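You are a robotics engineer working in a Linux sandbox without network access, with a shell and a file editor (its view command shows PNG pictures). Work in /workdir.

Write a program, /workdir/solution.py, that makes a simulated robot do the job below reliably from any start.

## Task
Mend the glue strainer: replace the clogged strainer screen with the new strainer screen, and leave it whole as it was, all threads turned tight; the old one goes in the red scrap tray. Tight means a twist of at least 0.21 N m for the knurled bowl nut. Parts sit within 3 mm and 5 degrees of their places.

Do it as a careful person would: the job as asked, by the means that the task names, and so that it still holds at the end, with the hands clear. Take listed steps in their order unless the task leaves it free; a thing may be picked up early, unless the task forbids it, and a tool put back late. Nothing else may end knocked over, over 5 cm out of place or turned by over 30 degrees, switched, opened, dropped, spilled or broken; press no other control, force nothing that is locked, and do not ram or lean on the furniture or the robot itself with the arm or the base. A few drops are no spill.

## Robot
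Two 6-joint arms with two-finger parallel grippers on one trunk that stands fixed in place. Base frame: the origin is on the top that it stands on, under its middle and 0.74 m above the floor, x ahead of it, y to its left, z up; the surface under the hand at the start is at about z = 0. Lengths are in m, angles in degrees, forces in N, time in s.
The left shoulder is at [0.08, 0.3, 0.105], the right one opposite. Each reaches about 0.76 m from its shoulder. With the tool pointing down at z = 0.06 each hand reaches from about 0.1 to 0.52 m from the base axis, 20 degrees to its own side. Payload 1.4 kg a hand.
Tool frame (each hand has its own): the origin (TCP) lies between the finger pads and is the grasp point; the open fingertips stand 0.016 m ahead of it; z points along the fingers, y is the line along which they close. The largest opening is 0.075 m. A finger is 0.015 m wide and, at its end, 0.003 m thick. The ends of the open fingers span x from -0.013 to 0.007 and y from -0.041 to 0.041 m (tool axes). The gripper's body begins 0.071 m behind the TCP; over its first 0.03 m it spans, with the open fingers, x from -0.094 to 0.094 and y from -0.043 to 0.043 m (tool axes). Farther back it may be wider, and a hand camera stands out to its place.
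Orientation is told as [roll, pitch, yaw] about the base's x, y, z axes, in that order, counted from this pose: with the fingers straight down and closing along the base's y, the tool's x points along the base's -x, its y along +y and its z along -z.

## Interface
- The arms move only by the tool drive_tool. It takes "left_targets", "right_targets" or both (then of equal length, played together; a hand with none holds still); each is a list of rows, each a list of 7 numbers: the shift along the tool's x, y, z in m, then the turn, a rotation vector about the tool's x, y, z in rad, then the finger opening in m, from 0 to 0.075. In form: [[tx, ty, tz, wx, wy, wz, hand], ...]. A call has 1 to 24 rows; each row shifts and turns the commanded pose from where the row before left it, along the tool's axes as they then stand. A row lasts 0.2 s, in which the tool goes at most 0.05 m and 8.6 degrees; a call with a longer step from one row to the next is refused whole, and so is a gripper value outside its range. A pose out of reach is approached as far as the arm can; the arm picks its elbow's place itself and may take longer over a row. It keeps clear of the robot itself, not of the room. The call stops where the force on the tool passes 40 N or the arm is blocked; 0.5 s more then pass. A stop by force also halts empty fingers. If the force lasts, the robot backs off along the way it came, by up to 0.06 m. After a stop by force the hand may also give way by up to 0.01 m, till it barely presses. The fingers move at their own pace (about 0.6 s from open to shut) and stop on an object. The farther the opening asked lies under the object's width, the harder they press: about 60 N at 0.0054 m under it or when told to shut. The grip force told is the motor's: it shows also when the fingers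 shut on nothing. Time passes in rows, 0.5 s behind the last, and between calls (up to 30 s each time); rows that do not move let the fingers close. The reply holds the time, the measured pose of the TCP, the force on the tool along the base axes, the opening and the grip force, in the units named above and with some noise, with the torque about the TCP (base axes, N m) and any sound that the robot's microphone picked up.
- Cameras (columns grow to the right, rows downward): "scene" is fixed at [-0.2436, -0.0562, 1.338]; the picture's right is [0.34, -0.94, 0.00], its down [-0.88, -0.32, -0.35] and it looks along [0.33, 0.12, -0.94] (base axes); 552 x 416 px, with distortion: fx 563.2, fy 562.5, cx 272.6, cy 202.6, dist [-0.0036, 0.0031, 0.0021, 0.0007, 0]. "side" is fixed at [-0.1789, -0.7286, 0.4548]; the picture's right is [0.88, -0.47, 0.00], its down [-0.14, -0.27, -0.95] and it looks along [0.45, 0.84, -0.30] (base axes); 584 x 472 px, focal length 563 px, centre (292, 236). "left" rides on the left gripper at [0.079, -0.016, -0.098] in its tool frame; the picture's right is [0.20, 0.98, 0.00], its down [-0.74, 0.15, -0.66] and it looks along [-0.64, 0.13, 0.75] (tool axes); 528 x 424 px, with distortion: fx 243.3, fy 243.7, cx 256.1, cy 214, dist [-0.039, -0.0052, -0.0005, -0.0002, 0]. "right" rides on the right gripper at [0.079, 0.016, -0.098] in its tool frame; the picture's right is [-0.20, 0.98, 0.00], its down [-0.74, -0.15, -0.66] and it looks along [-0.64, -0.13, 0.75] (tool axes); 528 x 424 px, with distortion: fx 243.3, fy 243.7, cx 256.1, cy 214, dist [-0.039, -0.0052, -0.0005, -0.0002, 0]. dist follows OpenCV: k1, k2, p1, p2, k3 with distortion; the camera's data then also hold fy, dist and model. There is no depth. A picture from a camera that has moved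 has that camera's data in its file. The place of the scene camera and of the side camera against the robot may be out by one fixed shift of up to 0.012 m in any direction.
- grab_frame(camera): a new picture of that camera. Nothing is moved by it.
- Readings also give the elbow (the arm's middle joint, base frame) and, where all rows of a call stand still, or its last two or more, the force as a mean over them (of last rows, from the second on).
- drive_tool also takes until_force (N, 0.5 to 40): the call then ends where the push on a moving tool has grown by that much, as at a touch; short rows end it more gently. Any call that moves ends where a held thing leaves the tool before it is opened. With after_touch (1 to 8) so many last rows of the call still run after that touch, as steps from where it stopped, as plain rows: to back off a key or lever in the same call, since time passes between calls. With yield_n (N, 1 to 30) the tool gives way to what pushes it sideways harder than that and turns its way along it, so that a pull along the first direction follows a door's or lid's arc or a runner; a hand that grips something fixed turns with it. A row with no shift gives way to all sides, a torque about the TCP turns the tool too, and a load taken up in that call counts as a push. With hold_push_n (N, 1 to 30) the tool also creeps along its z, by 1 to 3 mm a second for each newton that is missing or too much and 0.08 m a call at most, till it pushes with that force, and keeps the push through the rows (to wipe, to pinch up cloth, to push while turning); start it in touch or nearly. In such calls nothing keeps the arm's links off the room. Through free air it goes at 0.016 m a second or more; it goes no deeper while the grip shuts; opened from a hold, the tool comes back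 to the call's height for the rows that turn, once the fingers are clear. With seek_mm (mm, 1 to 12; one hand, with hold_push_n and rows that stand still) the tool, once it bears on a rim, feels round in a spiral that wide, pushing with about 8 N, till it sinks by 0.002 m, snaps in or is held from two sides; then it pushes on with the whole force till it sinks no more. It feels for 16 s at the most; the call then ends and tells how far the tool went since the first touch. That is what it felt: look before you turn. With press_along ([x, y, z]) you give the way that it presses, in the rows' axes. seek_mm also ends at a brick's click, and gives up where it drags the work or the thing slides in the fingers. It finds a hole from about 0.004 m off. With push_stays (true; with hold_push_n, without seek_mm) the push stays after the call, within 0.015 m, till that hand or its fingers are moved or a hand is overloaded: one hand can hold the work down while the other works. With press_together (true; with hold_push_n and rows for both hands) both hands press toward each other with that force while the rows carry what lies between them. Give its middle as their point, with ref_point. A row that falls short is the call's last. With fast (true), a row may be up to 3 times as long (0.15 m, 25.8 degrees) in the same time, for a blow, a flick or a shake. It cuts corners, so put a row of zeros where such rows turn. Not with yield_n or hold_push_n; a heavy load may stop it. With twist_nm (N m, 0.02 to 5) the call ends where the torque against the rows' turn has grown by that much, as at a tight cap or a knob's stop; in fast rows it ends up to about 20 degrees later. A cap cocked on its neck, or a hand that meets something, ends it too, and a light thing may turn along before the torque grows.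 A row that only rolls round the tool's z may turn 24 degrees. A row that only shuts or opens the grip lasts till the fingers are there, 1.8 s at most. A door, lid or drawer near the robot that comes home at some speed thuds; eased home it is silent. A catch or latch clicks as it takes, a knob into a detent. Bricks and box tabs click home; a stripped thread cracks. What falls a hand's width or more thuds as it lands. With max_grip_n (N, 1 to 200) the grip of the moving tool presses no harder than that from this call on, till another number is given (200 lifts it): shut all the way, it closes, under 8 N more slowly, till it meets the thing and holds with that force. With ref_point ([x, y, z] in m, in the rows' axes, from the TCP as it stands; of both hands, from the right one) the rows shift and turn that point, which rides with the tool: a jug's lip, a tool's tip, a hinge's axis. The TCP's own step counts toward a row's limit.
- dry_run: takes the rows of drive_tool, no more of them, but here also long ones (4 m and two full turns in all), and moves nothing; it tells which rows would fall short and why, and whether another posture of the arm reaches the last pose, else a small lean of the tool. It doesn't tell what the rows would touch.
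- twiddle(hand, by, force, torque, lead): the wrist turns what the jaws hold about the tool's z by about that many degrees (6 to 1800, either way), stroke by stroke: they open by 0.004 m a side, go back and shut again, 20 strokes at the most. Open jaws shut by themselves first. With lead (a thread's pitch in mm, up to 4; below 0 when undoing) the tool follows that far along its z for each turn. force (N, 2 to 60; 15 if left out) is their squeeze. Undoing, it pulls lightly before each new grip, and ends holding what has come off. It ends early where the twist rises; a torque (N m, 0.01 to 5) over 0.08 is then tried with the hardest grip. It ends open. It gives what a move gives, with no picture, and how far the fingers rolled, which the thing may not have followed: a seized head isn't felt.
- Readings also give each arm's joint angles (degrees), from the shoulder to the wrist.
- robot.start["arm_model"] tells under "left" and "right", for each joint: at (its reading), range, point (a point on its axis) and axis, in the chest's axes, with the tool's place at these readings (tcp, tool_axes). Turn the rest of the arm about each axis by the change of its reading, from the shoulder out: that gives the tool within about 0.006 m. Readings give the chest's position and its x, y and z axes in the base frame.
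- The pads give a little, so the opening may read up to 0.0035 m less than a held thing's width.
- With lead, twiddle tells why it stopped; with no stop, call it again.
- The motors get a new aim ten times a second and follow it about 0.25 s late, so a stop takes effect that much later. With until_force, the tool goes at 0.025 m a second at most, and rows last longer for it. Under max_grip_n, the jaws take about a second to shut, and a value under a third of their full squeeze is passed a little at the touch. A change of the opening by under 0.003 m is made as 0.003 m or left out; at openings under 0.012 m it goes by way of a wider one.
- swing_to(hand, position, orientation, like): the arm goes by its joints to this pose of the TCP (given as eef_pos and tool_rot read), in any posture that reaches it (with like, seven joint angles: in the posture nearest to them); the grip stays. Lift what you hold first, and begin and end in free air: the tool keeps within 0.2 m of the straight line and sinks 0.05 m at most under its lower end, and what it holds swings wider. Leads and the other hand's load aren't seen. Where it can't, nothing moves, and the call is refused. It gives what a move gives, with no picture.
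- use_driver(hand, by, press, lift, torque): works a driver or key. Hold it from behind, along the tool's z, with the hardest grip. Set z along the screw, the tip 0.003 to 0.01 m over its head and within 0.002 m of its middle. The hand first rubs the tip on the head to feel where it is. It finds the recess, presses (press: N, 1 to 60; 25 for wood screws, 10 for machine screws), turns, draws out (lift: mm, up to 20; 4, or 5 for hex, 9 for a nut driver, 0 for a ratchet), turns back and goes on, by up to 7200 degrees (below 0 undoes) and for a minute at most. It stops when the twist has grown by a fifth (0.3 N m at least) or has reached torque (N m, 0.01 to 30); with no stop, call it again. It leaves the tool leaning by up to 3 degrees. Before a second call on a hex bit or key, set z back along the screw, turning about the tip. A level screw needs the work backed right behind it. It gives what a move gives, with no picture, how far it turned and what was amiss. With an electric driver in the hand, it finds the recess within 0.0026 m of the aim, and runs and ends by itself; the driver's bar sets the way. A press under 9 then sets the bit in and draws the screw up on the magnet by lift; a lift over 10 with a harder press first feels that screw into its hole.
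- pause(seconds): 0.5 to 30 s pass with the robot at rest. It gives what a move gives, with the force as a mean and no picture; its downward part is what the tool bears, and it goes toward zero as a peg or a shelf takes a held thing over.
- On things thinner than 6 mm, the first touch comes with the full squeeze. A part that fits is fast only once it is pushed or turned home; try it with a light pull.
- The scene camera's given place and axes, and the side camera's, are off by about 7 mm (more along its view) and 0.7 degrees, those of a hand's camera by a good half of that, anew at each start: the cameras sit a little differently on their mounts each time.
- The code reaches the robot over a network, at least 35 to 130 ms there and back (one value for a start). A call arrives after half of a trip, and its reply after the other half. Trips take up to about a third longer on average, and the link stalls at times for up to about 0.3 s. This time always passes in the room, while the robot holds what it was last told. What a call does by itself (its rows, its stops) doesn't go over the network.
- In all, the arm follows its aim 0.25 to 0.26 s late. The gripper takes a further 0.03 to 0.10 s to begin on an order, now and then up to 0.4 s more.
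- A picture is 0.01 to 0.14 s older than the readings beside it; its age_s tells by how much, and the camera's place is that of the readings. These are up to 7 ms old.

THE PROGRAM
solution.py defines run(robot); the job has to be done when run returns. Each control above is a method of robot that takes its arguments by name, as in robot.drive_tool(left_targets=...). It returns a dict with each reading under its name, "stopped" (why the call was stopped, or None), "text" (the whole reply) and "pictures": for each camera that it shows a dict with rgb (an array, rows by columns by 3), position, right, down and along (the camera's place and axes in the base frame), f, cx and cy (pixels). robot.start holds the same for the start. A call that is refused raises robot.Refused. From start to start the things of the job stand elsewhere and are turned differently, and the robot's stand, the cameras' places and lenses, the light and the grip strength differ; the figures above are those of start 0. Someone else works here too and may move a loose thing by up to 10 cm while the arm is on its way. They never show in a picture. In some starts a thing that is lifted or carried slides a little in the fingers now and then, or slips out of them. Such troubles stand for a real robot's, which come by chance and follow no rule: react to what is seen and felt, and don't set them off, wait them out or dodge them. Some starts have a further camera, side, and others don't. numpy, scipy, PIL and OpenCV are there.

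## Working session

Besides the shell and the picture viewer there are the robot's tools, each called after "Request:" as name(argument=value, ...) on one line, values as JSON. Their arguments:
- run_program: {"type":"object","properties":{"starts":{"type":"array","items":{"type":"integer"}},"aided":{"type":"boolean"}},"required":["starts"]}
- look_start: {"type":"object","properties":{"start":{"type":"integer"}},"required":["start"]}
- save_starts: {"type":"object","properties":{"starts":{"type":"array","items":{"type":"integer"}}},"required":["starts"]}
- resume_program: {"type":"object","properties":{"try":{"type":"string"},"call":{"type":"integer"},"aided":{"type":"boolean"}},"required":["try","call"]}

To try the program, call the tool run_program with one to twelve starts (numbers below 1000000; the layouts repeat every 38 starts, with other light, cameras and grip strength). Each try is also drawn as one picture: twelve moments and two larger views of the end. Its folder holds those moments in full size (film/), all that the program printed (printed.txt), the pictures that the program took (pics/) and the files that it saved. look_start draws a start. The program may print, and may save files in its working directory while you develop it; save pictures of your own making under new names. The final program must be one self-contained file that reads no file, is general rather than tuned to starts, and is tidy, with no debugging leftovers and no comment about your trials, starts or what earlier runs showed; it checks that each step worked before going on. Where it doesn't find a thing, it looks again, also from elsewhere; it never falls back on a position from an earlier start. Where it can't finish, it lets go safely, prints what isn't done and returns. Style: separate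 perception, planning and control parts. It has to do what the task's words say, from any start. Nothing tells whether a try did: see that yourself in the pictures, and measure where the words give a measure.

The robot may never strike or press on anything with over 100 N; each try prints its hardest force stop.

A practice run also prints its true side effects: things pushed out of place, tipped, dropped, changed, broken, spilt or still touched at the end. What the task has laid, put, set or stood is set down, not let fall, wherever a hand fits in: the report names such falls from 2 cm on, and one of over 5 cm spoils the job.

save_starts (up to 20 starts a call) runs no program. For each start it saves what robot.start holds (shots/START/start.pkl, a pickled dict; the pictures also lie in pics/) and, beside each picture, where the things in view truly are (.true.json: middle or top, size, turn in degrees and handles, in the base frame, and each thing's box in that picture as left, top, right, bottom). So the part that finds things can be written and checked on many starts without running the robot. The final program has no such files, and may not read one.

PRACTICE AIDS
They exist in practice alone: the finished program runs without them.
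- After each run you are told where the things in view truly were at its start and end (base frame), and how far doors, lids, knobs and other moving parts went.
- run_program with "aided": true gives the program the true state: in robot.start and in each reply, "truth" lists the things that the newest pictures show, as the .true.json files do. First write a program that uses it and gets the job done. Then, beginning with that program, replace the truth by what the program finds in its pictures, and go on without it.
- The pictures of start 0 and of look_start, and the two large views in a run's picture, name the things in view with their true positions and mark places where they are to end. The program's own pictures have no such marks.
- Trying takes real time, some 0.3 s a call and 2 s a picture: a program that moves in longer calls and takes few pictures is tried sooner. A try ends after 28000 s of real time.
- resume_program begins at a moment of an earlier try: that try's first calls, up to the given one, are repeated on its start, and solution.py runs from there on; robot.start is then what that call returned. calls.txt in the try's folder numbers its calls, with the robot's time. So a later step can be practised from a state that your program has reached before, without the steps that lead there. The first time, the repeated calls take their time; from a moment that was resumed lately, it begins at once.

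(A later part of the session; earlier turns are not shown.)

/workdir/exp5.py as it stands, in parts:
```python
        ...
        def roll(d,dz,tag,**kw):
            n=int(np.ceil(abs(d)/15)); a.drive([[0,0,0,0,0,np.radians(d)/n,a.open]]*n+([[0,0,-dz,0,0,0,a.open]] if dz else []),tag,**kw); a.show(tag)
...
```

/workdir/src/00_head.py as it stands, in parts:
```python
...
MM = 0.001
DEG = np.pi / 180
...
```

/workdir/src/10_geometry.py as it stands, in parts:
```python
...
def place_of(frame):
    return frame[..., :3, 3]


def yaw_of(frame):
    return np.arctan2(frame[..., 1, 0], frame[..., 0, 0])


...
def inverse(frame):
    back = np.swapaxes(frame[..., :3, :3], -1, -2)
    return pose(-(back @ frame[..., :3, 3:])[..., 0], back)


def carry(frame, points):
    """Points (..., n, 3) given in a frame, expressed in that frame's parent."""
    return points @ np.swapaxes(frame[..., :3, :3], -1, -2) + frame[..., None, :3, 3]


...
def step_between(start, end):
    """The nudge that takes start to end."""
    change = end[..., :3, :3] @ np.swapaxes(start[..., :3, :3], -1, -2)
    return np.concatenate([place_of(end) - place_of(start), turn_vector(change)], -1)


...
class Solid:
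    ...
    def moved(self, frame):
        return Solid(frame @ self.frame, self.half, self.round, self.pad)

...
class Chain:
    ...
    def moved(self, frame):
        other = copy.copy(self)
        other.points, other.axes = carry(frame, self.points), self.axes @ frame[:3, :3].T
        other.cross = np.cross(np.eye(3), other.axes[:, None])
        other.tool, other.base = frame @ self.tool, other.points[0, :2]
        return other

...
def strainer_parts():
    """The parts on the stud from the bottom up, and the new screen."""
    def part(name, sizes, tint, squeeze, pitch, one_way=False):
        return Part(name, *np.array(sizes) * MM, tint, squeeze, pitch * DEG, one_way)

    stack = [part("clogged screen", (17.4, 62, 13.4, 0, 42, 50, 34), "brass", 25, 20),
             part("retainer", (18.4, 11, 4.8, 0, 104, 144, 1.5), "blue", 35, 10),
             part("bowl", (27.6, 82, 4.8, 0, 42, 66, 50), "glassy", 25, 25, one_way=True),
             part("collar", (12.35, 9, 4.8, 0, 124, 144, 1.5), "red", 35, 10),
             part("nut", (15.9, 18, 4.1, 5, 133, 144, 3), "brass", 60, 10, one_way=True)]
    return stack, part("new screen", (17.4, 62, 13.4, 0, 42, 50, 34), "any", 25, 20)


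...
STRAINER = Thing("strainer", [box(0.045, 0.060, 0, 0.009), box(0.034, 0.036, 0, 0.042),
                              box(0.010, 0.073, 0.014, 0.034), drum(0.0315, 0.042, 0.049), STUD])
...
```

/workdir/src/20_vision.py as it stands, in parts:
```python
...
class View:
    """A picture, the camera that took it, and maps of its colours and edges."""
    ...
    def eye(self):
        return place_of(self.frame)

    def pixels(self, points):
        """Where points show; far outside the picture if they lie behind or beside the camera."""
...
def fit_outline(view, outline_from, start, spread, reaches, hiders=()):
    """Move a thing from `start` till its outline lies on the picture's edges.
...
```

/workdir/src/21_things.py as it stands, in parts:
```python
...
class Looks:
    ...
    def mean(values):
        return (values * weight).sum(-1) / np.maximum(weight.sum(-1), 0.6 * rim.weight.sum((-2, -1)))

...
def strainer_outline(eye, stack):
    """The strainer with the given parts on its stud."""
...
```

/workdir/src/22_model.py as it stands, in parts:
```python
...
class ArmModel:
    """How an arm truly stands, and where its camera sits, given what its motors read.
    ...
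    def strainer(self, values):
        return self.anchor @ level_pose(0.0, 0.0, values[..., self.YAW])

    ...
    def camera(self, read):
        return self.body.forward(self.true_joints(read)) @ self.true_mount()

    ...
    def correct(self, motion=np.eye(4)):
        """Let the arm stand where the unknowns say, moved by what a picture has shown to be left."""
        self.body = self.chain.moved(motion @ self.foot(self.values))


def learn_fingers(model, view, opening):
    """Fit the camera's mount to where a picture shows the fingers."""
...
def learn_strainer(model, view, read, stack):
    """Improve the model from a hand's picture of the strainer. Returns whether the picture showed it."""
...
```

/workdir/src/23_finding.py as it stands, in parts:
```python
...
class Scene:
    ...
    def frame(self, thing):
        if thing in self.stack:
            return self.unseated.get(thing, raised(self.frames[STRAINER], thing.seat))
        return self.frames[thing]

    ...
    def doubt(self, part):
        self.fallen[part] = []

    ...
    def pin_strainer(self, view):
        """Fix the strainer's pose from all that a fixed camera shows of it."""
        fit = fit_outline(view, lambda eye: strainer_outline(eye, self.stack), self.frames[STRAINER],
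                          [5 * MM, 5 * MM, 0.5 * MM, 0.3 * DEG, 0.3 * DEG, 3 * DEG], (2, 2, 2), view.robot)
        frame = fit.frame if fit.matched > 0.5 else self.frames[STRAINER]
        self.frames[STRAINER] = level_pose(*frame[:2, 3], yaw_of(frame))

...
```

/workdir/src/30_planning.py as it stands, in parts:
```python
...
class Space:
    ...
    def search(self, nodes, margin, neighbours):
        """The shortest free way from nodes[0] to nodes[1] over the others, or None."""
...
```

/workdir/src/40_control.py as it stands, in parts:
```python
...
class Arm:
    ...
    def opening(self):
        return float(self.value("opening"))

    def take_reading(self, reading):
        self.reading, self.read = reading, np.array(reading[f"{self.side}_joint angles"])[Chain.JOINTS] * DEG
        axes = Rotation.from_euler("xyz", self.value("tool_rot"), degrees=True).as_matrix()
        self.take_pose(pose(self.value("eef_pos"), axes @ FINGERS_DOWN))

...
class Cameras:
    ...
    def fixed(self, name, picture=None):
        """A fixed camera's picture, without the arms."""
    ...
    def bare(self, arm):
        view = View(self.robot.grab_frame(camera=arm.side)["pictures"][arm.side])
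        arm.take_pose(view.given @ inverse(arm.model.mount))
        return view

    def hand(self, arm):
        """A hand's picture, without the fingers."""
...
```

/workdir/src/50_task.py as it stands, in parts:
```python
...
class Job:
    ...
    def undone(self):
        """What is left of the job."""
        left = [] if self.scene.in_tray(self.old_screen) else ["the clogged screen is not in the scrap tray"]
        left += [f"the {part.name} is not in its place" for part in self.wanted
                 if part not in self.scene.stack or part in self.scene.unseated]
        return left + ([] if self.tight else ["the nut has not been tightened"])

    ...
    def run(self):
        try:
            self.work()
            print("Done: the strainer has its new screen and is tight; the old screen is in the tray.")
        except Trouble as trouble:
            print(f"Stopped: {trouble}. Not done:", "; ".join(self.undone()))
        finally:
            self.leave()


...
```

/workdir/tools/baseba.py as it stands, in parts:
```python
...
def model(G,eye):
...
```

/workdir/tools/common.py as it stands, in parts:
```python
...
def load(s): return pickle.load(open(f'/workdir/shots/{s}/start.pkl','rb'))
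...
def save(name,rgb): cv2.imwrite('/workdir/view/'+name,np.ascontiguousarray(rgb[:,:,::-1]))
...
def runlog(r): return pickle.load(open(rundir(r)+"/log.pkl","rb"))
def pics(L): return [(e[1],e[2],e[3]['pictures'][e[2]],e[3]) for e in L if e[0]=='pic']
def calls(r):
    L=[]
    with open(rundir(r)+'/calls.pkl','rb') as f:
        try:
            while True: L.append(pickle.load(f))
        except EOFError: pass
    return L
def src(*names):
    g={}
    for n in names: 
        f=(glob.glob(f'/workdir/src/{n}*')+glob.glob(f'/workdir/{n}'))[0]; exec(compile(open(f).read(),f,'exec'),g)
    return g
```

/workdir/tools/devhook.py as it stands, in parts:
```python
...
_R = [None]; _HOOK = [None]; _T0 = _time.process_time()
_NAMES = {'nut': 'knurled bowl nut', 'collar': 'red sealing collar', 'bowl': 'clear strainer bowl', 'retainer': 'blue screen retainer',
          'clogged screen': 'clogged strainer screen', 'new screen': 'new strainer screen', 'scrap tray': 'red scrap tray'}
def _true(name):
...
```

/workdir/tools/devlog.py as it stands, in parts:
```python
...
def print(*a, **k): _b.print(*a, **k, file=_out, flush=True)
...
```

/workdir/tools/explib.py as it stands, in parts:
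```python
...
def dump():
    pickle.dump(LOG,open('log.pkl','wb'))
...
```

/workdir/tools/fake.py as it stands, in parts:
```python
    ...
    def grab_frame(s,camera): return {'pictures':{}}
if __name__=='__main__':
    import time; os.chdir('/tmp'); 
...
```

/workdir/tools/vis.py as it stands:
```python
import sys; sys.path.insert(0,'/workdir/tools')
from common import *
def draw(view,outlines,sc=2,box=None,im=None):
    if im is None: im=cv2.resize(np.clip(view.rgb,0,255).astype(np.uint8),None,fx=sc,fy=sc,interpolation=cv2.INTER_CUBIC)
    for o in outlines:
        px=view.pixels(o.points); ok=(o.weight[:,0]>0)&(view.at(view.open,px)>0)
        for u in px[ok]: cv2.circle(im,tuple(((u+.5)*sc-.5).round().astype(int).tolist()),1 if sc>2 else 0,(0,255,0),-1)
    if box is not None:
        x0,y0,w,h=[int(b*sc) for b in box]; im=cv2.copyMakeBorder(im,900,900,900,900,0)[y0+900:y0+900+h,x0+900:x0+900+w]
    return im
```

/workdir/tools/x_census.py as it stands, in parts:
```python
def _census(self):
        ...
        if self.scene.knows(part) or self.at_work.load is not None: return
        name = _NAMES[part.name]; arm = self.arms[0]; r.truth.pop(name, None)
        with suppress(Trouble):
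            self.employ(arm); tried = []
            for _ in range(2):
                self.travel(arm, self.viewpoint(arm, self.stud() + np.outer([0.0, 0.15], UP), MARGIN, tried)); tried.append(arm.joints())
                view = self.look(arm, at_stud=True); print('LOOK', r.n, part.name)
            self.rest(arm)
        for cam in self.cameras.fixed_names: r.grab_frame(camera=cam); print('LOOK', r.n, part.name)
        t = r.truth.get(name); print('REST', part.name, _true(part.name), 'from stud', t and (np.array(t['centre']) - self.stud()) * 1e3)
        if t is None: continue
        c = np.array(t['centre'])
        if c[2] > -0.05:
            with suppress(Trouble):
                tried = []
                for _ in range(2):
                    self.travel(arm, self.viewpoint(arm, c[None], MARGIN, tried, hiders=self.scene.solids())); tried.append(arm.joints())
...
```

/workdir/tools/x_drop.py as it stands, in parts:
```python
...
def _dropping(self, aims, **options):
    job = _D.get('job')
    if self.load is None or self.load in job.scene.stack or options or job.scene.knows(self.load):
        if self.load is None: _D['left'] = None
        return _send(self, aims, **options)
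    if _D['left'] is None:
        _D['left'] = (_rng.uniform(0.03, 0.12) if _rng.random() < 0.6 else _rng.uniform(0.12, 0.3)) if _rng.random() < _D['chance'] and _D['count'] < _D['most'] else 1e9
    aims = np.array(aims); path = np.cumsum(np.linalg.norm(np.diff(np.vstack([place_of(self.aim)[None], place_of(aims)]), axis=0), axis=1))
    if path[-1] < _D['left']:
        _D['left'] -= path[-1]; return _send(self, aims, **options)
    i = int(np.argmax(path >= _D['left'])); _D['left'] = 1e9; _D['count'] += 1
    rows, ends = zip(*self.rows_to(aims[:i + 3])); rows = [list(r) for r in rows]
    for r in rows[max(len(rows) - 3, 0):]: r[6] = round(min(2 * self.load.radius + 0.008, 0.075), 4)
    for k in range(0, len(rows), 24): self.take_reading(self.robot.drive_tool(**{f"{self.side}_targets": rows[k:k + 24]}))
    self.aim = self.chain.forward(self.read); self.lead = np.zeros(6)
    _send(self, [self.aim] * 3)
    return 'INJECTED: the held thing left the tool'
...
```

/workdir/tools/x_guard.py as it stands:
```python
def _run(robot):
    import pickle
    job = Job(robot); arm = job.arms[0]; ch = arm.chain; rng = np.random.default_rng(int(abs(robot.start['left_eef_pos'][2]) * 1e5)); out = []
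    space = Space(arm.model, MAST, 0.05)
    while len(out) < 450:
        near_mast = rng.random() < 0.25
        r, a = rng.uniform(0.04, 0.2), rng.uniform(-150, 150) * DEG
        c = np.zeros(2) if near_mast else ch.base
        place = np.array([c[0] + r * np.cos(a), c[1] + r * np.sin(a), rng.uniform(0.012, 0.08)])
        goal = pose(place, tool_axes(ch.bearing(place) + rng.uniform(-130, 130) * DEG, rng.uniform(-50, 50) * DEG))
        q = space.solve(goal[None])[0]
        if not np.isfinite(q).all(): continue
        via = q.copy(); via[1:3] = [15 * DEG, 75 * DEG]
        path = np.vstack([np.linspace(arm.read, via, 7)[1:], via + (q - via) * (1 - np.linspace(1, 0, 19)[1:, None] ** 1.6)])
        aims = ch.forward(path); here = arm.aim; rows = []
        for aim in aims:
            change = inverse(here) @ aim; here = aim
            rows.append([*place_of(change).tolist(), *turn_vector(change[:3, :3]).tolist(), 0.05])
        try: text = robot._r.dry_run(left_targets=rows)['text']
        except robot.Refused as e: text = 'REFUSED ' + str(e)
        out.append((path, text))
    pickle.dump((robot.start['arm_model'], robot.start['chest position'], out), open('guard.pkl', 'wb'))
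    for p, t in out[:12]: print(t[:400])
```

```bash
cd /workdir && export OMP_NUM_THREADS=1; cat tools/common.py; cat > /tmp/c2.py <<'EOF'
import sys; sys.path.insert(0,'/workdir/tools')
from common import *
from vis import draw
g=src('00','10','20','21','22','23','30','40','50'); globals().update(g)
np.set_printoptions(precision=1,suppress=True,linewidth=200)
run,side,a,b,nstack=sys.argv[1],sys.argv[2],int(sys.argv[3]),int(sys.argv[4]),int(sys.argv[5])
L=calls(run); st=L[0][2]
class R:
    start=st; n=0
    def grab_frame(s,camera): return L[s.n][2]
rb=R(); job=Job(rb); scene=job.scene
v=job.cameras.fixed('scene',st['pictures']['scene']); scene.search([v],STRAINER); scene.pin_strainer(v)
print(place_of(scene.frames[STRAINER])*1e3,yaw_of(scene.frames[STRAINER])/DEG,[ (t['name'],t['centre'],t['yaw']) for t in st.get('truth',[]) if 'bowl' in t['name']])
arm=[x for x in job.arms if x.side==side][0]; arm.model.anchor=scene.frames[STRAINER]; stack=scene.stack[:nstack]
ims=[]; k=0; last={}
g['LOG']=lambda tag,**kw: last.update(kw)
for n in range(a,b+1):
    name,kw,r=L[n]
    if name=='drive_tool': arm.take_reading(r)
    elif name=='grab_frame' and kw['camera']==side:
        rb.n=n; k+=1
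        if k<=4: learn_fingers(arm.model,job.cameras.bare(arm),arm.opening()); print(n,'fingers',len(arm.model.sightings)); continue
        view=job.cameras.hand(arm); f0=view.frame.copy(); learn_strainer(arm.model,view,arm.read,stack); fit=last['fit']; view.frame=f0; m=arm.model
        o=strainer_outline(carry(inverse(fit.frame),view.eye()[None])[0],stack).moved(fit.frame)
        px=view.pixels(o.points); c=(px.min(0)+px.max(0))/2
        im=draw(view,[o],3,(c[0]-80,c[1]-80,160,160)); cv2.putText(im,'%d %.2f'%(n,fit.matched),(5,20),0,0.7,(255,255,0),2); ims.append(im)
        print(n,'%.2f'%fit.matched,m.values[:6]/DEG,m.values[6:12]*100,m.values[12:15]*1e3,m.values[15:18]/DEG,m.values[18:21]*1e3,m.values[21:]/DEG)
while len(ims)%4: ims.append(ims[0]*0)
from PIL import Image
Image.fromarray(np.vstack([np.hstack([i[:478,:478] for i in ims[i:i+4]]) for i in range(0,len(ims),4)])).save('/workdir/view/m.png')
EOF
time python /tmp/c2.py 025_start95 right 146 179 4
```

```text
import pickle, json, os, glob, numpy as np, cv2
def load(s): return pickle.load(open(f'/workdir/shots/{s}/start.pkl','rb'))
def truth(s):
    T={}
    for f in glob.glob(f'/workdir/shots/{s}/pics/*.true.json'):
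        for t in json.load(open(f))['things']: T.setdefault(t['name'],t)
    return T
STARTS=sorted(int(x) for x in os.listdir('/workdir/shots') if os.path.exists(f'/workdir/shots/{x}/start.pkl'))
def save(name,rgb): cv2.imwrite('/workdir/view/'+name,np.ascontiguousarray(rgb[:,:,::-1]))
def mont(ims,cols,w=None,h=None):
    if w: ims=[cv2.resize(i,(w,h),interpolation=cv2.INTER_AREA if w<i.shape[1] else cv2.INTER_CUBIC) for i in ims]
    ims=list(ims)
    while len(ims)%cols: ims.append(np.zeros_like(ims[0]))
    return np.vstack([np.hstack(ims[i:i+cols]) for i in range(0,len(ims),cols)])
def lab(im,s,sc=0.6):
    im=np.ascontiguousarray(im).copy(); cv2.putText(im,str(s),(5,18),0,sc,(255,255,0),2); return im
def rundir(r): return (glob.glob(f"/workdir/runs/{r}")+sorted(glob.glob(f"/workdir/runs/{r}_*")))[0]
def runlog(r): return pickle.load(open(rundir(r)+"/log.pkl","rb"))
def pics(L): return [(e[1],e[2],e[3]['pictures'][e[2]],e[3]) for e in L if e[0]=='pic']
def calls(r):
    L=[]
    with open(rundir(r)+'/calls.pkl','rb') as f:
        try:
            while True: L.append(pickle.load(f))
        except EOFError: pass
    return L
def src(*names):
    g={}
    for n in names: 
        f=(glob.glob(f'/workdir/src/{n}*')+glob.glob(f'/workdir/{n}'))[0]; exec(compile(open(f).read(),f,'exec'),g)
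    return gTraceback (most recent call last):
  File "/tmp/c2.py", line 12, in <module>
    v=job.cameras.fixed('scene',st['pictures']['scene']); scene.search([v],STRAINER); scene.pin_strainer(v)
                                                          ~~~~~~~~~~~~^^^^^^^^^^^^^^
  File "/workdir/src/23_finding.py", line 259, in search
    best = max((self.sightings_anywhere(view, thing)[0] for view in views), key=Sighting.merit)
  File "/workdir/src/23_finding.py", line 259, in <genexpr>
    best = max((self.sightings_anywhere(view, thing)[0] for view in views), key=Sighting.merit)
                ~~~~~~~~~~~~~~~~~~~~~~~^^^^^^^^^^^^^
  File "/workdir/src/23_finding.py", line 246, in sightings_anywhere
    return self.sightings(view, thing, frames_for, 5)
           ~~~~~~~~~~~~~~^^^^^^^^^^^^^^^^^^^^^^^^^^^^
  File "/workdir/src/23_finding.py", line 236, in sightings
    return sorted((sight(view, guess, frames_for(guess), hiders, count) for guess in self.guesses(thing)),
                  key=Sighting.merit, reverse=True)
  File "/workdir/src/23_finding.py", line 236, in <genexpr>
    return sorted((sight(view, guess, frames_for(guess), hiders, count) for guess in self.guesses(thing)),
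                   ~~~~~^^^^^^^^^^^^^^^^^^^^^^^^^^^^^^^^^^^^^^^^^^^^^^^
  File "/workdir/src/23_finding.py", line 83, in sight
    LOG('sight', thing=thing.name, n=len(frames), best=best)
    ^^^
NameError: name 'LOG' is not defined

real	0m1.046s
user	0m0.848s
sys	0m0.192s
```

```bash
cd /workdir && export OMP_NUM_THREADS=1; sed -i "s/^np.set_printoptions/g['LOG']=lambda *a,**k: None\nnp.set_printoptions/" /tmp/c2.py; time python /tmp/c2.py 025_start95 right 146 179 4
```

```text
[169.2 149.1   0. ] -0.42287363297906744 [('clear strainer bowl', [0.17, 0.15, 0.083], -90.0), ('knurled bowl nut', [0.17, 0.15, 0.142], -90.0)]
150 fingers 1
152 fingers 2
154 fingers 3
156 fingers 4
157 0.53 [0. 0. 0. 0. 0. 0.] [0. 0. 0. 0. 0. 0.] [-3.1  0.7  7.1] [-0.  -0.1 -0.1] [0. 0. 0.] [0. 0. 0. 0.]
159 0.71 [ 2.8 -0.2  0.2  0.1  5.1 -0.9] [ 0.  -0.2  0.2  0.   2.9  0. ] [-3.1  0.7  7.1] [-0.  -0.1 -0.1] [-1.1  0.2 -0.2] [-0.1 -1.   0.   0.2]
161 0.82 [ 2.2 -0.1  0.1  0.3  4.3 -2.1] [ 0.  -0.1  1.9  2.5 15.9  0. ] [-3.3  0.9  6.9] [ 0.   0.  -0.1] [-2.   1.5  0.7] [-0.4 -1.7  0.   0.8]
163 0.77 [ 1.6  0.8 -0.2  0.4  3.3 -1.9] [ 0.  -2.8  2.3  8.8 21.3  0. ] [-3.3  0.9  6.8] [ 0.   0.1 -0.1] [-1.2  1.6  0.6] [-0.6 -2.7  0.   0.5]
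165 0.63 [ 1.3  0.4  0.1  0.2  2.8 -2.3] [ 0.  -2.2  2.7  9.4 37.6  0. ] [-3.4  0.9  6.7] [ 0.   0.2 -0.1] [-1.9  1.   0.2] [-0.6 -2.4  0.   0.8]
167 0.72 [ 1.2  0.4  0.3  0.2  2.5 -2.1] [ 0.  -2.6  2.1  5.9 37.1  0. ] [-3.4  0.9  6.7] [ 0.   0.1 -0.1] [-0.7  0.9 -0.4] [-0.5 -2.2  0.   0.3]
169 0.55 [ 1.2  0.4  0.3  0.2  2.5 -2.1] [ 0.  -2.6  2.1  5.9 37.1  0. ] [-3.4  0.9  6.7] [ 0.   0.1 -0.1] [-0.7  0.9 -0.4] [-0.5 -2.2  0.   0.3]
171 0.48 [ 1.2  0.4  0.3  0.2  2.5 -2.1] [ 0.  -2.6  2.1  5.9 37.1  0. ] [-3.4  0.9  6.7] [ 0.   0.1 -0.1] [-0.7  0.9 -0.4] [-0.5 -2.2  0.   0.3]
173 0.64 [ 1.3  0.4  0.4  0.3  2.5 -2.1] [ 0.  -2.9  1.   4.6 34.7 -0. ] [-3.4  0.9  6.8] [ 0.   0.1 -0. ] [-0.2  1.5 -1.5] [-0.6 -2.1  0.   0.1]
176 0.50 [ 1.3  0.4  0.4  0.3  2.5 -2.1] [ 0.  -2.9  1.   4.6 34.7 -0. ] [-3.4  0.9  6.8] [ 0.   0.1 -0. ] [-0.2  1.5 -1.5] [-0.6 -2.1  0.   0.1]
178 0.46 [ 1.3  0.4  0.4  0.3  2.5 -2.1] [ 0.  -2.9  1.   4.6 34.7 -0. ] [-3.4  0.9  6.8] [ 0.   0.1 -0. ] [-0.2  1.5 -1.5] [-0.6 -2.1  0.   0.1]
real	0m4.674s
user	0m4.302s
sys	0m0.380s
```

View /workdir/view/m.png

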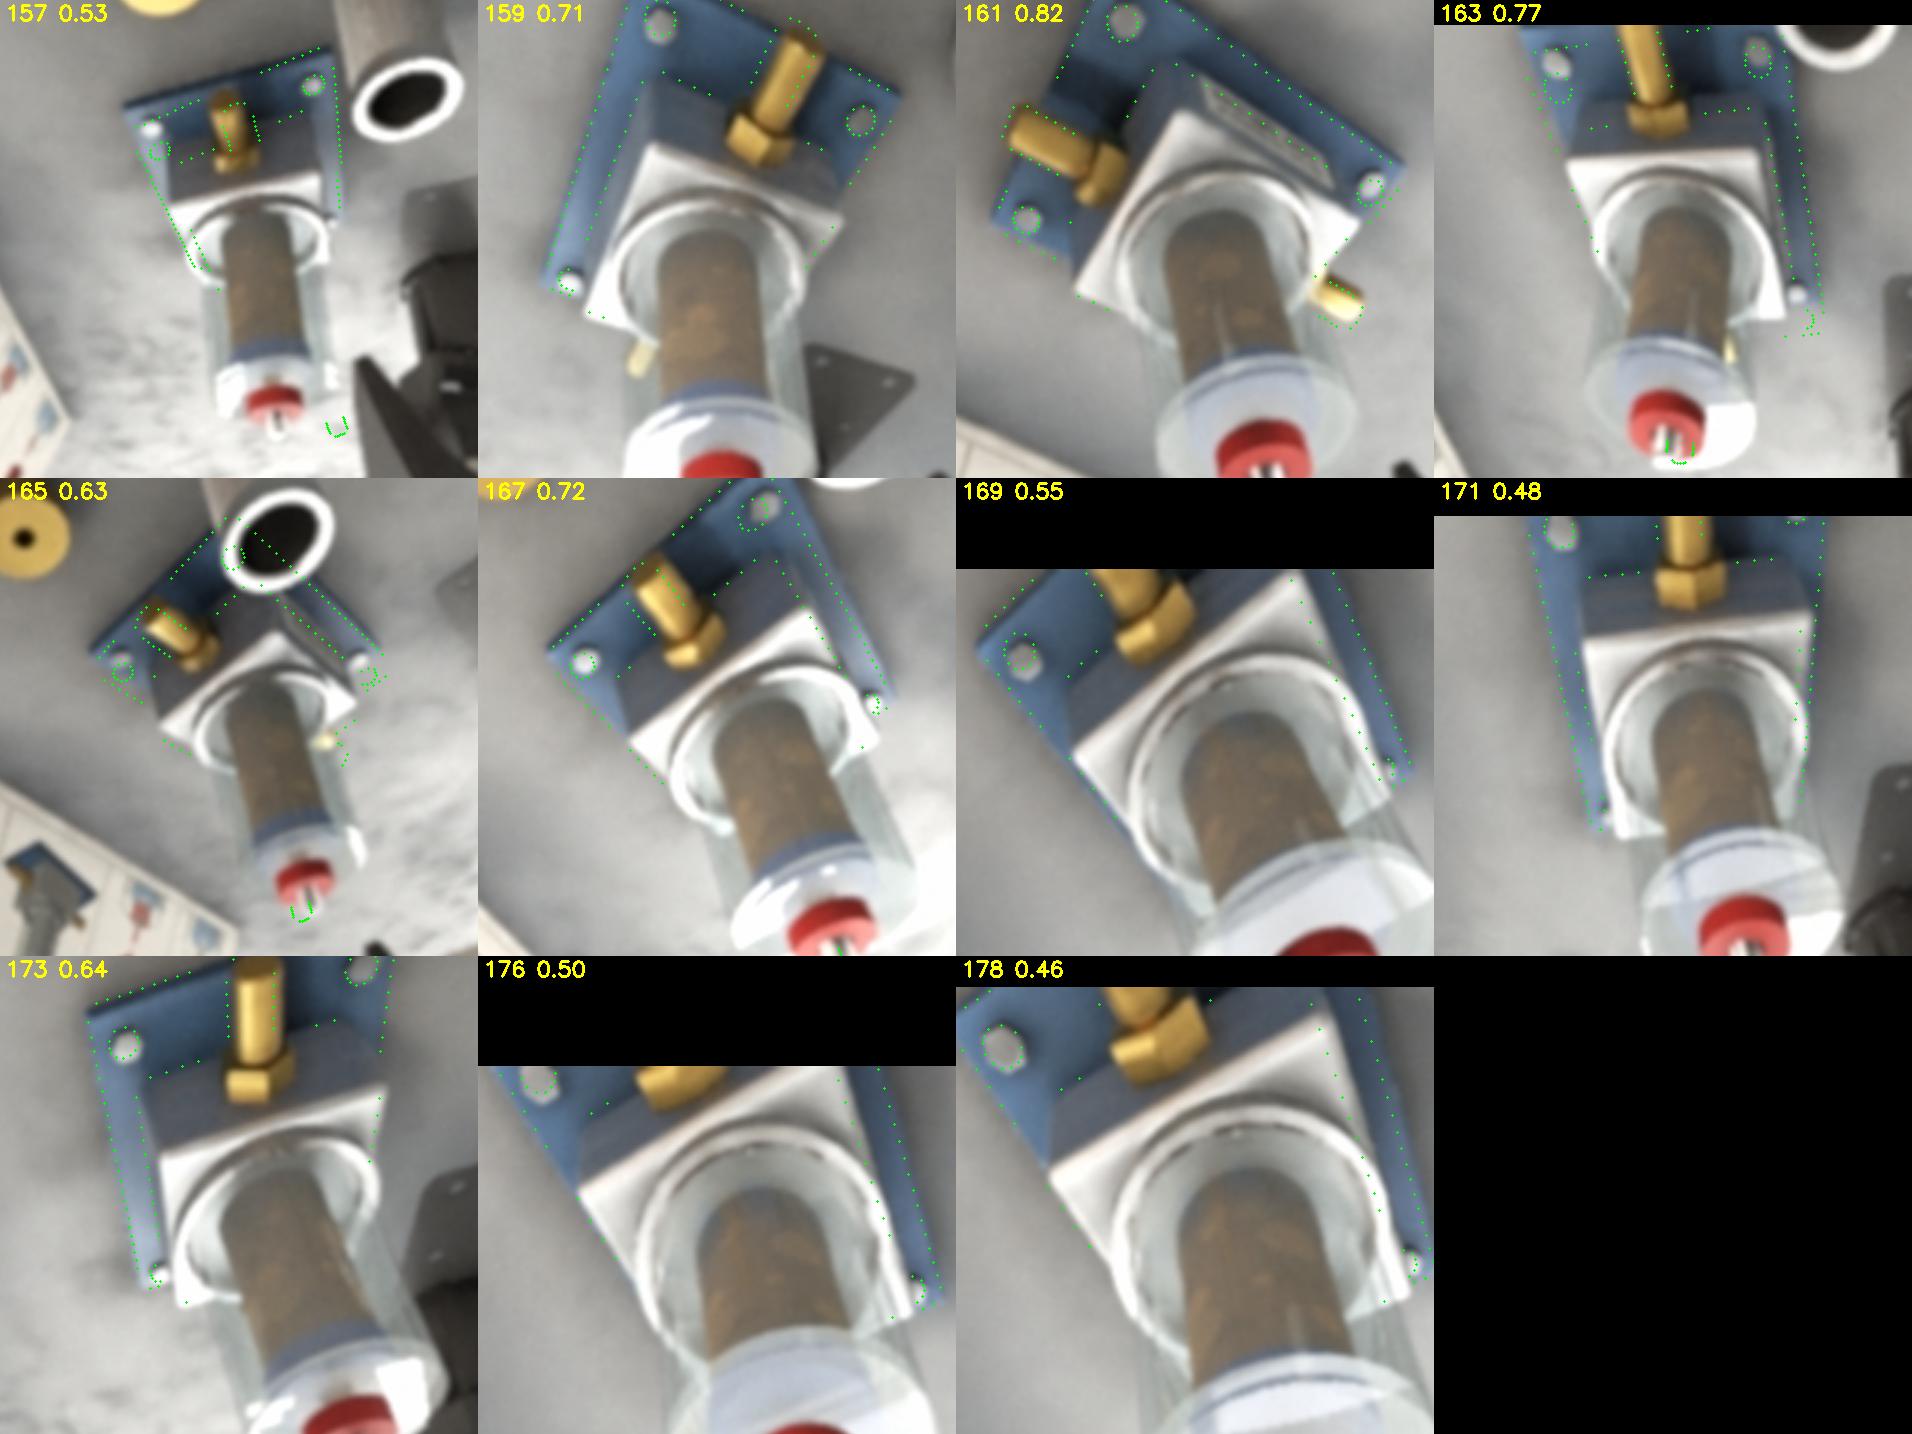

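```bash
cd /workdir && export OMP_NUM_THREADS=1; cat > /tmp/c3.py <<'EOF'
import glob,re,numpy as np
rows=[]
for d in sorted(glob.glob('/workdir/runs/0[12]*_start*')):
    try: L=open(d+'/out.txt').read().splitlines()
    except: continue
    if int(d.split('/')[-1][:3])<14: continue
    cur=None; seqs=[]; side=None; seen=set()
    for i,l in enumerate(L):
        w=l.split()
        if len(w)>4 and w[3]=='travel': side=w[4]
        if len(w)>4 and w[3]=='strainer':
            nxt=L[i+1].split() if i+1<len(L) else []
            if len(nxt)>3 and nxt[3]=='look': continue
            if side not in seen: seen.add(side); seqs.append([side,int(w[0]),[]])
            [s for s in seqs if s[0]==side][0][2].append(float(w[7]))
    for k,(side,n,m) in enumerate(seqs): rows.append((np.mean(m[-4:]),d.split('/')[-1],k,side,n,m))
rows.sort()
print(len(rows),'first',sum(r[2]==0 for r in rows))
for r in rows[:22]: print('%.2f'%r[0],*r[1:])
for k in (0,1): print(k,np.percentile([r[0] for r in rows if r[2]==k],[0,5,25,50,75]).round(2),'first view',np.percentile([r[5][0] for r in rows if r[2]==k],[0,5,25,50,75]).round(2))
import pickle; pickle.dump(rows,open('/tmp/cal_rows.pkl','wb'))
EOF
python /tmp/c3.py; cat src/20_vision.py | sed -n 1,272p | grep -n "def fit_outline" ; sed -n '/^def likeness/,$p' src/20_vision.py; ls runs/*/calls.pkl | wc -l; df -h /workdir | tail -1
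```

```text
114 first 90
0.59 025_start95 1 right 157 [0.5, 0.71, 0.84, 0.78, 0.64, 0.73, 0.55, 0.47, 0.63]
0.76 018_start11 0 left 15 [0.88, 0.87, 0.73, 0.75, 0.8, 0.76]
0.77 020_start31 0 left 15 [0.86, 0.81, 0.69, 0.83, 0.74, 0.83]
0.78 020_start33 0 left 15 [0.76, 0.83, 0.68, 0.83, 0.76, 0.83]
0.78 025_start94 1 right 799 [0.76, 0.86, 0.85, 0.84, 0.78, 0.66]
0.78 023_start81 1 right 135 [0.79, 0.81, 0.86, 0.74, 0.76, 0.77]
0.79 018_start16 1 right 183 [0.77, 0.72, 0.83, 0.82, 0.68, 0.81]
0.79 025_start92 1 right 271 [0.77, 0.85, 0.77, 0.83, 0.77, 0.77]
0.79 023_start87 0 left 15 [0.82, 0.8, 0.81, 0.73, 0.79, 0.82]
0.79 020_start27 0 right 14 [0.87, 0.8, 0.72, 0.78, 0.82, 0.84]
0.79 018_start9 1 right 394 [0.74, 0.76, 0.76, 0.82, 0.74, 0.84]
0.79 025_start91 1 right 234 [0.78, 0.83, 0.86, 0.77, 0.76, 0.79]
0.80 020_start34 0 right 14 [0.84, 0.86, 0.78, 0.86, 0.79, 0.76]
0.81 019_start26 0 left 15 [0.84, 0.83, 0.81, 0.83, 0.83, 0.75]
0.81 019_start28 0 left 15 [0.83, 0.85, 0.85, 0.78, 0.78, 0.81]
0.81 021_start28 0 left 15 [0.83, 0.86, 0.83, 0.81, 0.79, 0.81]
0.81 025_start90 1 right 219 [0.85, 0.84, 0.83, 0.84, 0.78, 0.79]
0.81 025_start98 0 left 15 [0.88, 0.76, 0.8, 0.78, 0.84, 0.83]
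0.81 021_start26 0 left 15 [0.87, 0.85, 0.82, 0.86, 0.82, 0.76]
0.82 023_start88 0 left 15 [0.49, 0.82, 0.82, 0.85, 0.73, 0.81, 0.87]
0.83 017_start1 0 left 15 [0.8, 0.84, 0.79, 0.84, 0.82, 0.86]
0.83 014_start1 0 left 11 [0.83]
0 [0.76 0.79 0.84 0.86 0.88] first view [0.17 0.75 0.85 0.88 0.9 ]
1 [0.6  0.78 0.79 0.84 0.86] first view [0.5  0.7  0.76 0.78 0.84]
249:def fit_outline(view, outline_from, start, spread, reaches, hiders=()):
def likeness(view, outline, blur):
    """From about 0 to 1, how well the picture's edges run along outlines (..., n)."""
    pixels = view.pixels(outline.points)
    along = view.pixels(outline.points + 0.2 * MM * outline.along) - pixels
    along = along[..., 0] + 1j * along[..., 1]
    agreement = -(view.at(view.edges(blur), pixels) * np.conj(along) ** 2).real / (np.abs(along) ** 2 + 1e-12)
    weight = outline.weight[..., 0]
    return (agreement * weight).sum(-1) / np.maximum(weight.sum(-1), 1)


def trace(view, outline, reach):
    """Look across an outline, `reach` pixels either way, for the edges it stands for.

    Returns the pixels found, the normals there, their weights, and which points were in sight.
    """
    pixels = view.pixels(outline.points)
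    along = unit(view.pixels(outline.points + 0.1 * MM * outline.along) - pixels)
    normals = np.stack([-along[:, 1], along[:, 0]], 1)
    inward = view.pixels(outline.points + 0.1 * MM * outline.inward) - pixels
    normals *= np.where((normals * inward).sum(1) < 0, -1, 1)[:, None]
    shifts = np.arange(-reach - 1.5, reach + 1.6, 0.25)
    across = pixels[:, None] + shifts[:, None] * normals[:, None]
    colours = np.mean([view.colours_at(across + shift * along[:, None]) for shift in (-1, 0, 1)], 0)
    strength = np.linalg.norm(colours[:, 9:-3] - colours[:, 3:-9], axis=-1)
    logs = np.log(colours + 8)
    tinted = ((logs[:, 12:] - logs[:, :-12]) * outline.tint[:, None]).sum(-1)
    strength = np.where(outline.tint.any(1)[:, None], (strength + 8) * ramp(tinted, 0, 0.2), strength)
    shifts = shifts[6:-6]
    peaks = strength == ndimage.maximum_filter1d(strength, 5, axis=1)
    peaks[:, [0, -1]] = False
    merit = peaks * np.sqrt(strength) * np.exp(-(shifts / reach) ** 2)
    best = merit.argmax(1)
    in_sight = (view.at(view.open, pixels) > 0) & (outline.weight[:, 0] > 0)
    found = ramp((strength * peaks)[np.arange(len(best)), best], 4, 12) * in_sight
    return pixels + shifts[best, None] * normals, normals, found * outline.weight[:, 0], in_sight


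@dataclass
class Fit:
    """A thing's pose as fitted to the edges in one picture."""
    frame: np.ndarray
    rates: np.ndarray       # |rates @ nudge - misses| is how badly a nudged pose fits the edges alone
    misses: np.ndarray
    in_sight: float         # share of the outline that could be seen
    matched: float          # share of that which lies on an edge


EDGE_NOISE = 0.7    # pixels


def fit_outline(view, outline_from, start, spread, reaches, hiders=()):
    """Move a thing from `start` till its outline lies on the picture's edges.

    outline_from(eye) gives the outline in the thing's own frame; `spread` holds the
    standard deviations, or the covariance, of the nudge that may be needed.
    """
    stiffness = np.linalg.inv(np.diag(np.square(spread)) if np.ndim(spread) == 1 else spread)
    step, probes = np.zeros(6), np.vstack([np.zeros(6), 1e-6 * np.eye(6)])
    for reach in reaches:
        frame = nudge(start, step)
        outline = outline_from(carry(inverse(frame), view.eye()[None])[0])
        found, normals, weight, in_sight = trace(view, outline.moved(frame).behind(hiders, view.eye()), reach)
        for _ in range(4):
            frame = nudge(start, step)
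            off = ((found - view.pixels(carry(nudge(frame, probes), outline.points))) * normals).sum(-1)
            trust = np.sqrt(weight / (1 + (off[0] / max(reach / 4, 0.5)) ** 2)) / max(reach / 4, EDGE_NOISE)
            rates, misses = (off[0] - off[1:]).T / 1e-6 * trust[:, None], off[0] * trust
            step += np.linalg.solve(rates.T @ rates + stiffness, rates.T @ misses - stiffness @ step)
    basis, rates = np.linalg.qr(rates)
    on_edge = (weight > 0.3 * outline.weight[:, 0]) & (np.abs(off[0]) < 1)
    return Fit(frame, rates, basis.T @ misses, in_sight.sum() / max((outline.weight > 0).sum(), 1),
               on_edge.sum() / max(in_sight.sum(), 1))


104
/dev/vda        252G   15G   67G  18% /
```

```bash
cd /workdir && export OMP_NUM_THREADS=1; cat > /tmp/c4.py <<'EOF'
import sys; sys.path.insert(0,'/workdir/tools')
from common import *
from vis import draw
g=src('00','10','20','21','22','23','30','40','50'); globals().update(g)
last={}; g['LOG']=lambda tag,**kw: last.update(kw)
np.set_printoptions(precision=1,suppress=True,linewidth=200)
def prepare(run,side,first,count,nstack):
    L=calls(run); st=L[0][2]
    class R:
        start=st; n=0
        def grab_frame(s,camera): return L[s.n][2]
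    rb=R(); job=Job(rb); scene=job.scene
    v=job.cameras.fixed('scene',st['pictures']['scene']); scene.search([v],STRAINER); scene.pin_strainer(v)
    arm=[x for x in job.arms if x.side==side][0]; arm.model.anchor=scene.frames[STRAINER]
    grabs=[n for n in range(1,len(L)) if L[n][0]=='grab_frame' and L[n][1]['camera']==side]
    i=grabs.index(first); out=[]
    for k,n in enumerate(grabs[i-4:i+count]):
        arm.take_reading([L[m][2] for m in range(n) if L[m][0]=='drive_tool'][-1]); rb.n=n
        if k<4: learn_fingers(arm.model,job.cameras.bare(arm),arm.opening())
        else: view=job.cameras.hand(arm); out.append((view,arm.read.copy()))
    return arm.model,out,scene.stack[:nstack]
if __name__=='__main__':
    model,V,stack=prepare('025_start95','right',157,11,4)
    m=copy.deepcopy(model)
    for i in (2,1,3,5,4,0,6,7,8,9,10):
        learn_strainer(m,V[i][0],V[i][1],stack); print(i,'%.2f'%last['fit'].matched,m.values[:6]/DEG,m.values[6:12]*100,m.values[18:21]*1e3,m.values[21:]/DEG)
    m.correct()
    for i in range(6):
        true=model.camera(V[i][1])@inverse(m.camera(V[i][1]))@m.strainer(m.values)
        print(i,step_between(model.anchor,true)/np.repeat([MM,DEG],3))
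EOF
python /tmp/c4.py
```

```text
2 0.77 [ 0.2  1.5 -1.3  2.2  1.2 -2.5] [ 0.   1.3 -1.3  0.6 -0.2  0. ] [1.  2.5 2.9] [-0.1  0.   0.  -0.2]
1 0.87 [ 0.   1.4 -1.4  1.8  1.1 -3.8] [ 0.   1.3 -1.5  1.6 16.5  0. ] [-1.3  1.6  2.1] [-0.2  0.1  0.   0.7]
3 0.73 [ 0.   1.3 -0.5  1.2  1.2 -3.7] [ 0.  -1.2 -0.7  3.4 15.5  0. ] [-1.4  1.9  0.5] [-0.2 -0.1  0.   0.8]
5 0.79 [-0.   0.6 -0.1  1.4  1.1 -3.4] [ 0.   0.8 -2.4  0.1 18.7 -0. ] [-0.5  3.  -1.1] [-0.2 -0.4 -0.   0.5]
4 0.55 [-0.   0.6 -0.1  1.4  1.1 -3.4] [ 0.   0.8 -2.4  0.1 18.7 -0. ] [-0.5  3.  -1.1] [-0.2 -0.4 -0.   0.5]
0 0.82 [-0.1 -0.2  0.7  1.3  0.9 -3.4] [ 0.   1.8 -3.8 -4.4 19.3  0. ] [-0.1  3.9 -1.7] [-0.4 -0.6 -0.   0.5]
6 0.92 [-0.2 -0.6  0.9  0.9  0.9 -3.3] [ 0.   3.1 -2.  -2.8 16.5 -0. ] [ 0.2  3.7 -2. ] [-0.3 -0.9 -0.   0.3]
7 0.90 [-0.2 -0.5  0.7  0.9  0.9 -3.2] [ 0.   3.3 -1.8 -2.3 14.8 -0. ] [ 0.2  3.5 -3.4] [-0.2 -0.9 -0.   0.3]
8 0.78 [-0.1 -1.2  1.   0.8  1.  -3.1] [ 0.   5.1 -1.3 -2.1 12.  -0. ] [ 0.7  4.8 -4.1] [-0.1 -0.9 -0.   0.2]
9 0.86 [-0.1 -1.1  1.1  0.8  1.  -3.1] [ 0.   4.9 -1.5 -2.2 12.  -0. ] [ 0.7  4.9 -3.9] [-0.1 -1.  -0.   0.2]
10 0.78 [-0.  -1.1  1.   0.7  1.1 -3. ] [ 0.   5.2 -0.8 -1.2 12.  -0. ] [ 0.7  4.7 -3.9] [ 0.  -1.  -0.   0.2]
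0 [-4.3  8.5 13.   1.8  3.  -1.7]
1 [-6.3  5.5 10.2  1.2  2.5 -2.2]
2 [-7.1  9.6  9.5  2.4  2.6 -2.2]
3 [-12.3   3.5   6.6   1.4   3.2  -1.9]
4 [-8.7  9.1 11.3  2.   3.4 -1.5]
5 [-3.2 12.4 13.5  2.3  2.5 -2. ]
```

```bash
cd /workdir && export OMP_NUM_THREADS=1; cat > /tmp/c5.py <<'EOF'
exec(open('/tmp/c4.py').read().split("if __name__")[0])
NM={'nut': 'knurled bowl nut', 'collar': 'red sealing collar', 'bowl': 'clear strainer bowl', 'retainer': 'blue screen retainer','clogged screen': 'clogged strainer screen', 'new screen': 'new strainer screen'}
rows=pickle.load(open('/tmp/cal_rows.pkl','rb')); out=[]
for _,run,k,side,n,m in rows[int(sys.argv[1])::2]:
    if len(m)<6: continue
    try:
        L=calls(run); T={}
        for e in L[:n+1]:
            if isinstance(e[2],dict):
                for t in e[2].get('truth',[]): T[t['name']]=t
        model,V,_=prepare(run,side,n,6,5)
        s,new=strainer_parts(); names=[p.name for p in s]
        if k:
            if not T: continue
            c=place_of(model.anchor); names=[p.name for p in [s[0],new]+s[1:] if NM[p.name] in T and np.hypot(*(np.array(T[NM[p.name]]['centre'])-c)[:2])<0.01 and abs(T[NM[p.name]]['centre'][2]-p.seat-p.height/2)<0.012]
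        st=L[0][2]
        out.append(dict(run=run,k=k,side=side,names=names,start={**{a:b for a,b in st.items() if a in('arm_model','chest position')},'pictures':{side:st['pictures'][side]}},state={a:b for a,b in model.__dict__.items() if a in('values','covariance','anchor')},
            sightings=model.sightings,views=[({a:b for a,b in v.__dict__.items() if a not in('robot',) and not isinstance(b,dict)},q) for v,q in V]))
    except Exception as e: print(run,k,repr(e))
pickle.dump(out,open('/tmp/cal%s.pkl'%sys.argv[1],'wb')); print(len(out))
EOF
sed -n '/^class View/,/^def likeness/p' src/20_vision.py | head -110
```

```text
class View:
    """A picture, the camera that took it, and maps of its colours and edges."""

    def __init__(self, picture):
        self.given = pose(picture["position"], squared_up([picture[k] for k in ("right", "down", "along")]))
        self.frame = self.given
        self.focal = np.array([picture["f"], picture.get("fy", picture["f"])])
        self.centre = np.array([picture["cx"], picture["cy"]])
        self.dist = picture.get("dist", np.zeros(5))
        self.rgb = cv2.GaussianBlur(np.asarray(picture["rgb"], np.float32), (0, 0), 0.5)
        self.size = np.array(self.rgb.shape[1::-1])
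        self.open = np.ones(self.rgb.shape[:2], np.uint8)      # 0 where the hand itself shows
        self.maps = {}
        self.height_doubt = 0.0     # how far the camera's height over the top may be off
        self.robot = []             # solids: the robot as it stood

    def eye(self):
        return place_of(self.frame)

    def pixels(self, points):
        """Where points show; far outside the picture if they lie behind or beside the camera."""
        local = (points - self.eye()) @ self.frame[:3, :3]
        depth = np.maximum(local[..., 2], 1e-6)
        x, y = local[..., 0] / depth, local[..., 1] / depth
        k1, k2, p1, p2, k3 = self.dist
        r2 = np.minimum(x * x + y * y, 3.0)
        gain = 1 + r2 * (k1 + r2 * (k2 + r2 * k3))
        bent = [x * (gain + 2 * p1 * y) + p2 * r2, y * (gain + 2 * p2 * x) + p1 * r2]
        return np.clip(np.stack(bent, -1) * self.focal + self.centre, -1e4, 1e4)

    def at(self, image, pixels):
        """The values of a map at pixels; 0 outside it and on the hand."""
        column, row = np.moveaxis(np.rint(pixels).astype(int), -1, 0)
        inside = (column > 0) & (column < self.size[0] - 1) & (row > 0) & (row < self.size[1] - 1)
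        column, row = column * inside, row * inside
        return image[row, column] * (inside & (self.open[row, column] > 0))

    def shows(self, points):
        return self.at(self.open, self.pixels(points)) > 0

    def leave_out(self, corners):
        hull = cv2.convexHull(np.rint(self.pixels(corners)).astype(np.int32))
        cv2.fillConvexPoly(self.open, hull, 0)
        cv2.polylines(self.open, [hull], True, 0, 4)

    def colours_at(self, pixels):
        pixels = pixels.astype(np.float32)
        return cv2.remap(self.rgb, pixels[..., 0], pixels[..., 1], cv2.INTER_LINEAR,
                         borderMode=cv2.BORDER_REPLICATE)

    def map(self, name):
        """How much each pixel has a colour, or how light it is; the bare top counts as grey."""
        if name not in self.maps:
            logs = np.log(self.rgb + 8)
            top = self.pixels(np.mgrid[-0.04:0.3:0.01, -0.45:0.45:0.01, 0:1].reshape(3, -1).T)
            top = top[self.at(self.open, top) > 0]
            grey = np.log(self.colours_at(top[None])[0] + 8) if len(top) > 100 else logs.reshape(-1, 3)
            level = logs.mean(-1) - np.median(grey.mean(1))
            red, green, blue = np.moveaxis(logs - np.median(grey - grey.mean(1, keepdims=True), 0), -1, 0)
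            self.maps.update(red=ramp(red - green, 0.4, 0.7), blue=ramp(blue - red, 0.2, 0.5),
                             brass=ramp(green - blue, 0.2, 0.5) * ramp(red - green, -0.05, 0.05),
                             coloured=ramp(np.ptp([red, green, blue], axis=0), 0.2, 0.45),
                             level=level,
                             glassy=cv2.GaussianBlur((green + blue) / 2 - red, (0, 0), 1.2))
        return self.maps[name]

    def edges(self, blur):
        """Complex map: the strength of edges, from 0 to 1, at twice the angle of their normal."""
        if blur not in self.maps:
            logs = cv2.GaussianBlur(np.log(self.rgb + 20), (0, 0), 0.7)
            dx, dy = (cv2.Sobel(logs, -1, *order, scale=1 / 8) for order in ((1, 0), (0, 1)))
            xx, yy, xy = (cv2.GaussianBlur(m.mean(-1), (0, 0), blur) for m in (dx * dx, dy * dy, dx * dy))
            self.maps[blur] = (xx - yy + 2j * xy) / (xx + yy + 0.015 ** 2 / blur)
        return self.maps[blur]


@dataclass
class Outline:
    """Points on the edges of a thing, as seen from one or many eyes."""
    points: np.ndarray      # (..., n, 3)
    along: np.ndarray       # the edge's direction
    inward: np.ndarray      # toward the side that has the tint
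    tint: np.ndarray
    weight: np.ndarray      # (..., n, 1); 0 where the edge is not to be seen

    @staticmethod
    def of(points, along, inward, tint, weight=1.0):
        *vectors, weight = np.broadcast_arrays(points, along, inward, np.array(TINTS[tint], float),
                                               np.asarray(weight, float)[..., None])
        return Outline(*vectors, weight[..., :1])

    @staticmethod
    def join(pieces):
        lead = np.broadcast_shapes(*(piece.points.shape[:-2] for piece in pieces))
        return Outline(*(np.concatenate([np.broadcast_to(a, lead + a.shape[-2:]) for a in arrays], -2)
                         for arrays in zip(*(vars(piece).values() for piece in pieces))))

    def moved(self, frame):
        axes = np.swapaxes(frame[..., :3, :3], -1, -2)
        return Outline(carry(frame, self.points), self.along @ axes, self.inward @ axes, self.tint, self.weight)

    def part(self, chosen):
        return Outline(*(values[chosen] for values in vars(self).values()))

    def behind(self, solids, eye, grow=1.5 * MM):
        """The outline without what the solids hide."""
        seen = ~blocked(eye, self.points, solids, grow)
        return Outline(self.points, self.along, self.inward, self.tint, self.weight * seen[..., None])
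```

```bash
cd /workdir && export OMP_NUM_THREADS=1; sed -i "s/sightings=model.sightings,views=/sightings=model.sightings,views=/; s/if a not in('robot',) and not isinstance(b,dict)}/if a not in('robot','maps')}/" /tmp/c5.py; (python /tmp/c5.py 0 & python /tmp/c5.py 1; wait) 2>&1 | tail; ls -la /tmp/cal?.pkl
```

```text
54
56
-rw-r--r-- 1 agent agent 1016355316 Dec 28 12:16 /tmp/cal0.pkl
-rw-r--r-- 1 agent agent  980057502 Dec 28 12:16 /tmp/cal1.pkl
```

```bash
cd /workdir && export OMP_NUM_THREADS=1; cat > /tmp/c6.py <<'EOF'
exec(open('/tmp/c4.py').read().split("def prepare")[0])
import time
def unpack(d):
    m=ArmModel(d['start'],d['side']); m.__dict__.update(copy.deepcopy(d['state'])); m.sightings=list(d['sightings']); m.correct()
    V=[]
    for a,q in d['views']:
        v=View.__new__(View); v.__dict__.update(a); v.maps={}; v.robot=[]; V.append((v,q))
    s,new=strainer_parts(); stack=[p for p in [s[0],new]+s[1:] if p.name in d['names']]
    return m,V,stack
def converge(m0,V,stack,order):
    m=copy.deepcopy(m0); out={}
    for i in order: learn_strainer(m,V[i][0],V[i][1],stack)
    for i,(v,q) in enumerate(V):
        m.correct(); v.frame=m.camera(q); e=m.strainer(m.values)
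        f=fit_outline(v,lambda eye: strainer_outline(eye,stack),e,m.doubt(q,e,v.frame)*4,(4,3,2)); out[i]=(f.matched,inverse(v.frame)@f.frame)
    return np.mean([o[0] for o in out.values()]),out
if __name__=='__main__':
    D=pickle.load(open('/tmp/cal%s.pkl'%sys.argv[1],'rb')); R=[]
    for d in D:
        m,V,stack=unpack(d)
        res=[converge(m,V,stack,np.roll(np.arange(6),-s)) for s in (0,2,4)]
        R.append(max(res,key=lambda r:r[0])[1]); sc=np.array([r[0] for r in res])
        if sc.min()<0.76 or np.ptp(sc)>0.03: print(d['run'],d['k'],len(stack),np.round(sc*100),flush=True)
    pickle.dump(R,open('/tmp/ref%s.pkl'%sys.argv[1],'wb'))
EOF
time (python /tmp/c6.py 0 & python /tmp/c6.py 1; wait)
```

```text
025_start95 1 4 [74. 77. 80.]
025_start100 1 4 [82. 71. 82.]
021_start4 0 5 [85. 85. 70.]
019_start4 0 5 [85. 86. 69.]
025_start97 1 4 [85. 78. 84.]
025_start96 1 4 [87. 73. 76.]
021_start5 1 4 [85. 77. 85.]
018_start21 0 5 [88. 57. 88.]
real	4m27.590s
user	8m0.618s
sys	0m32.724s
```

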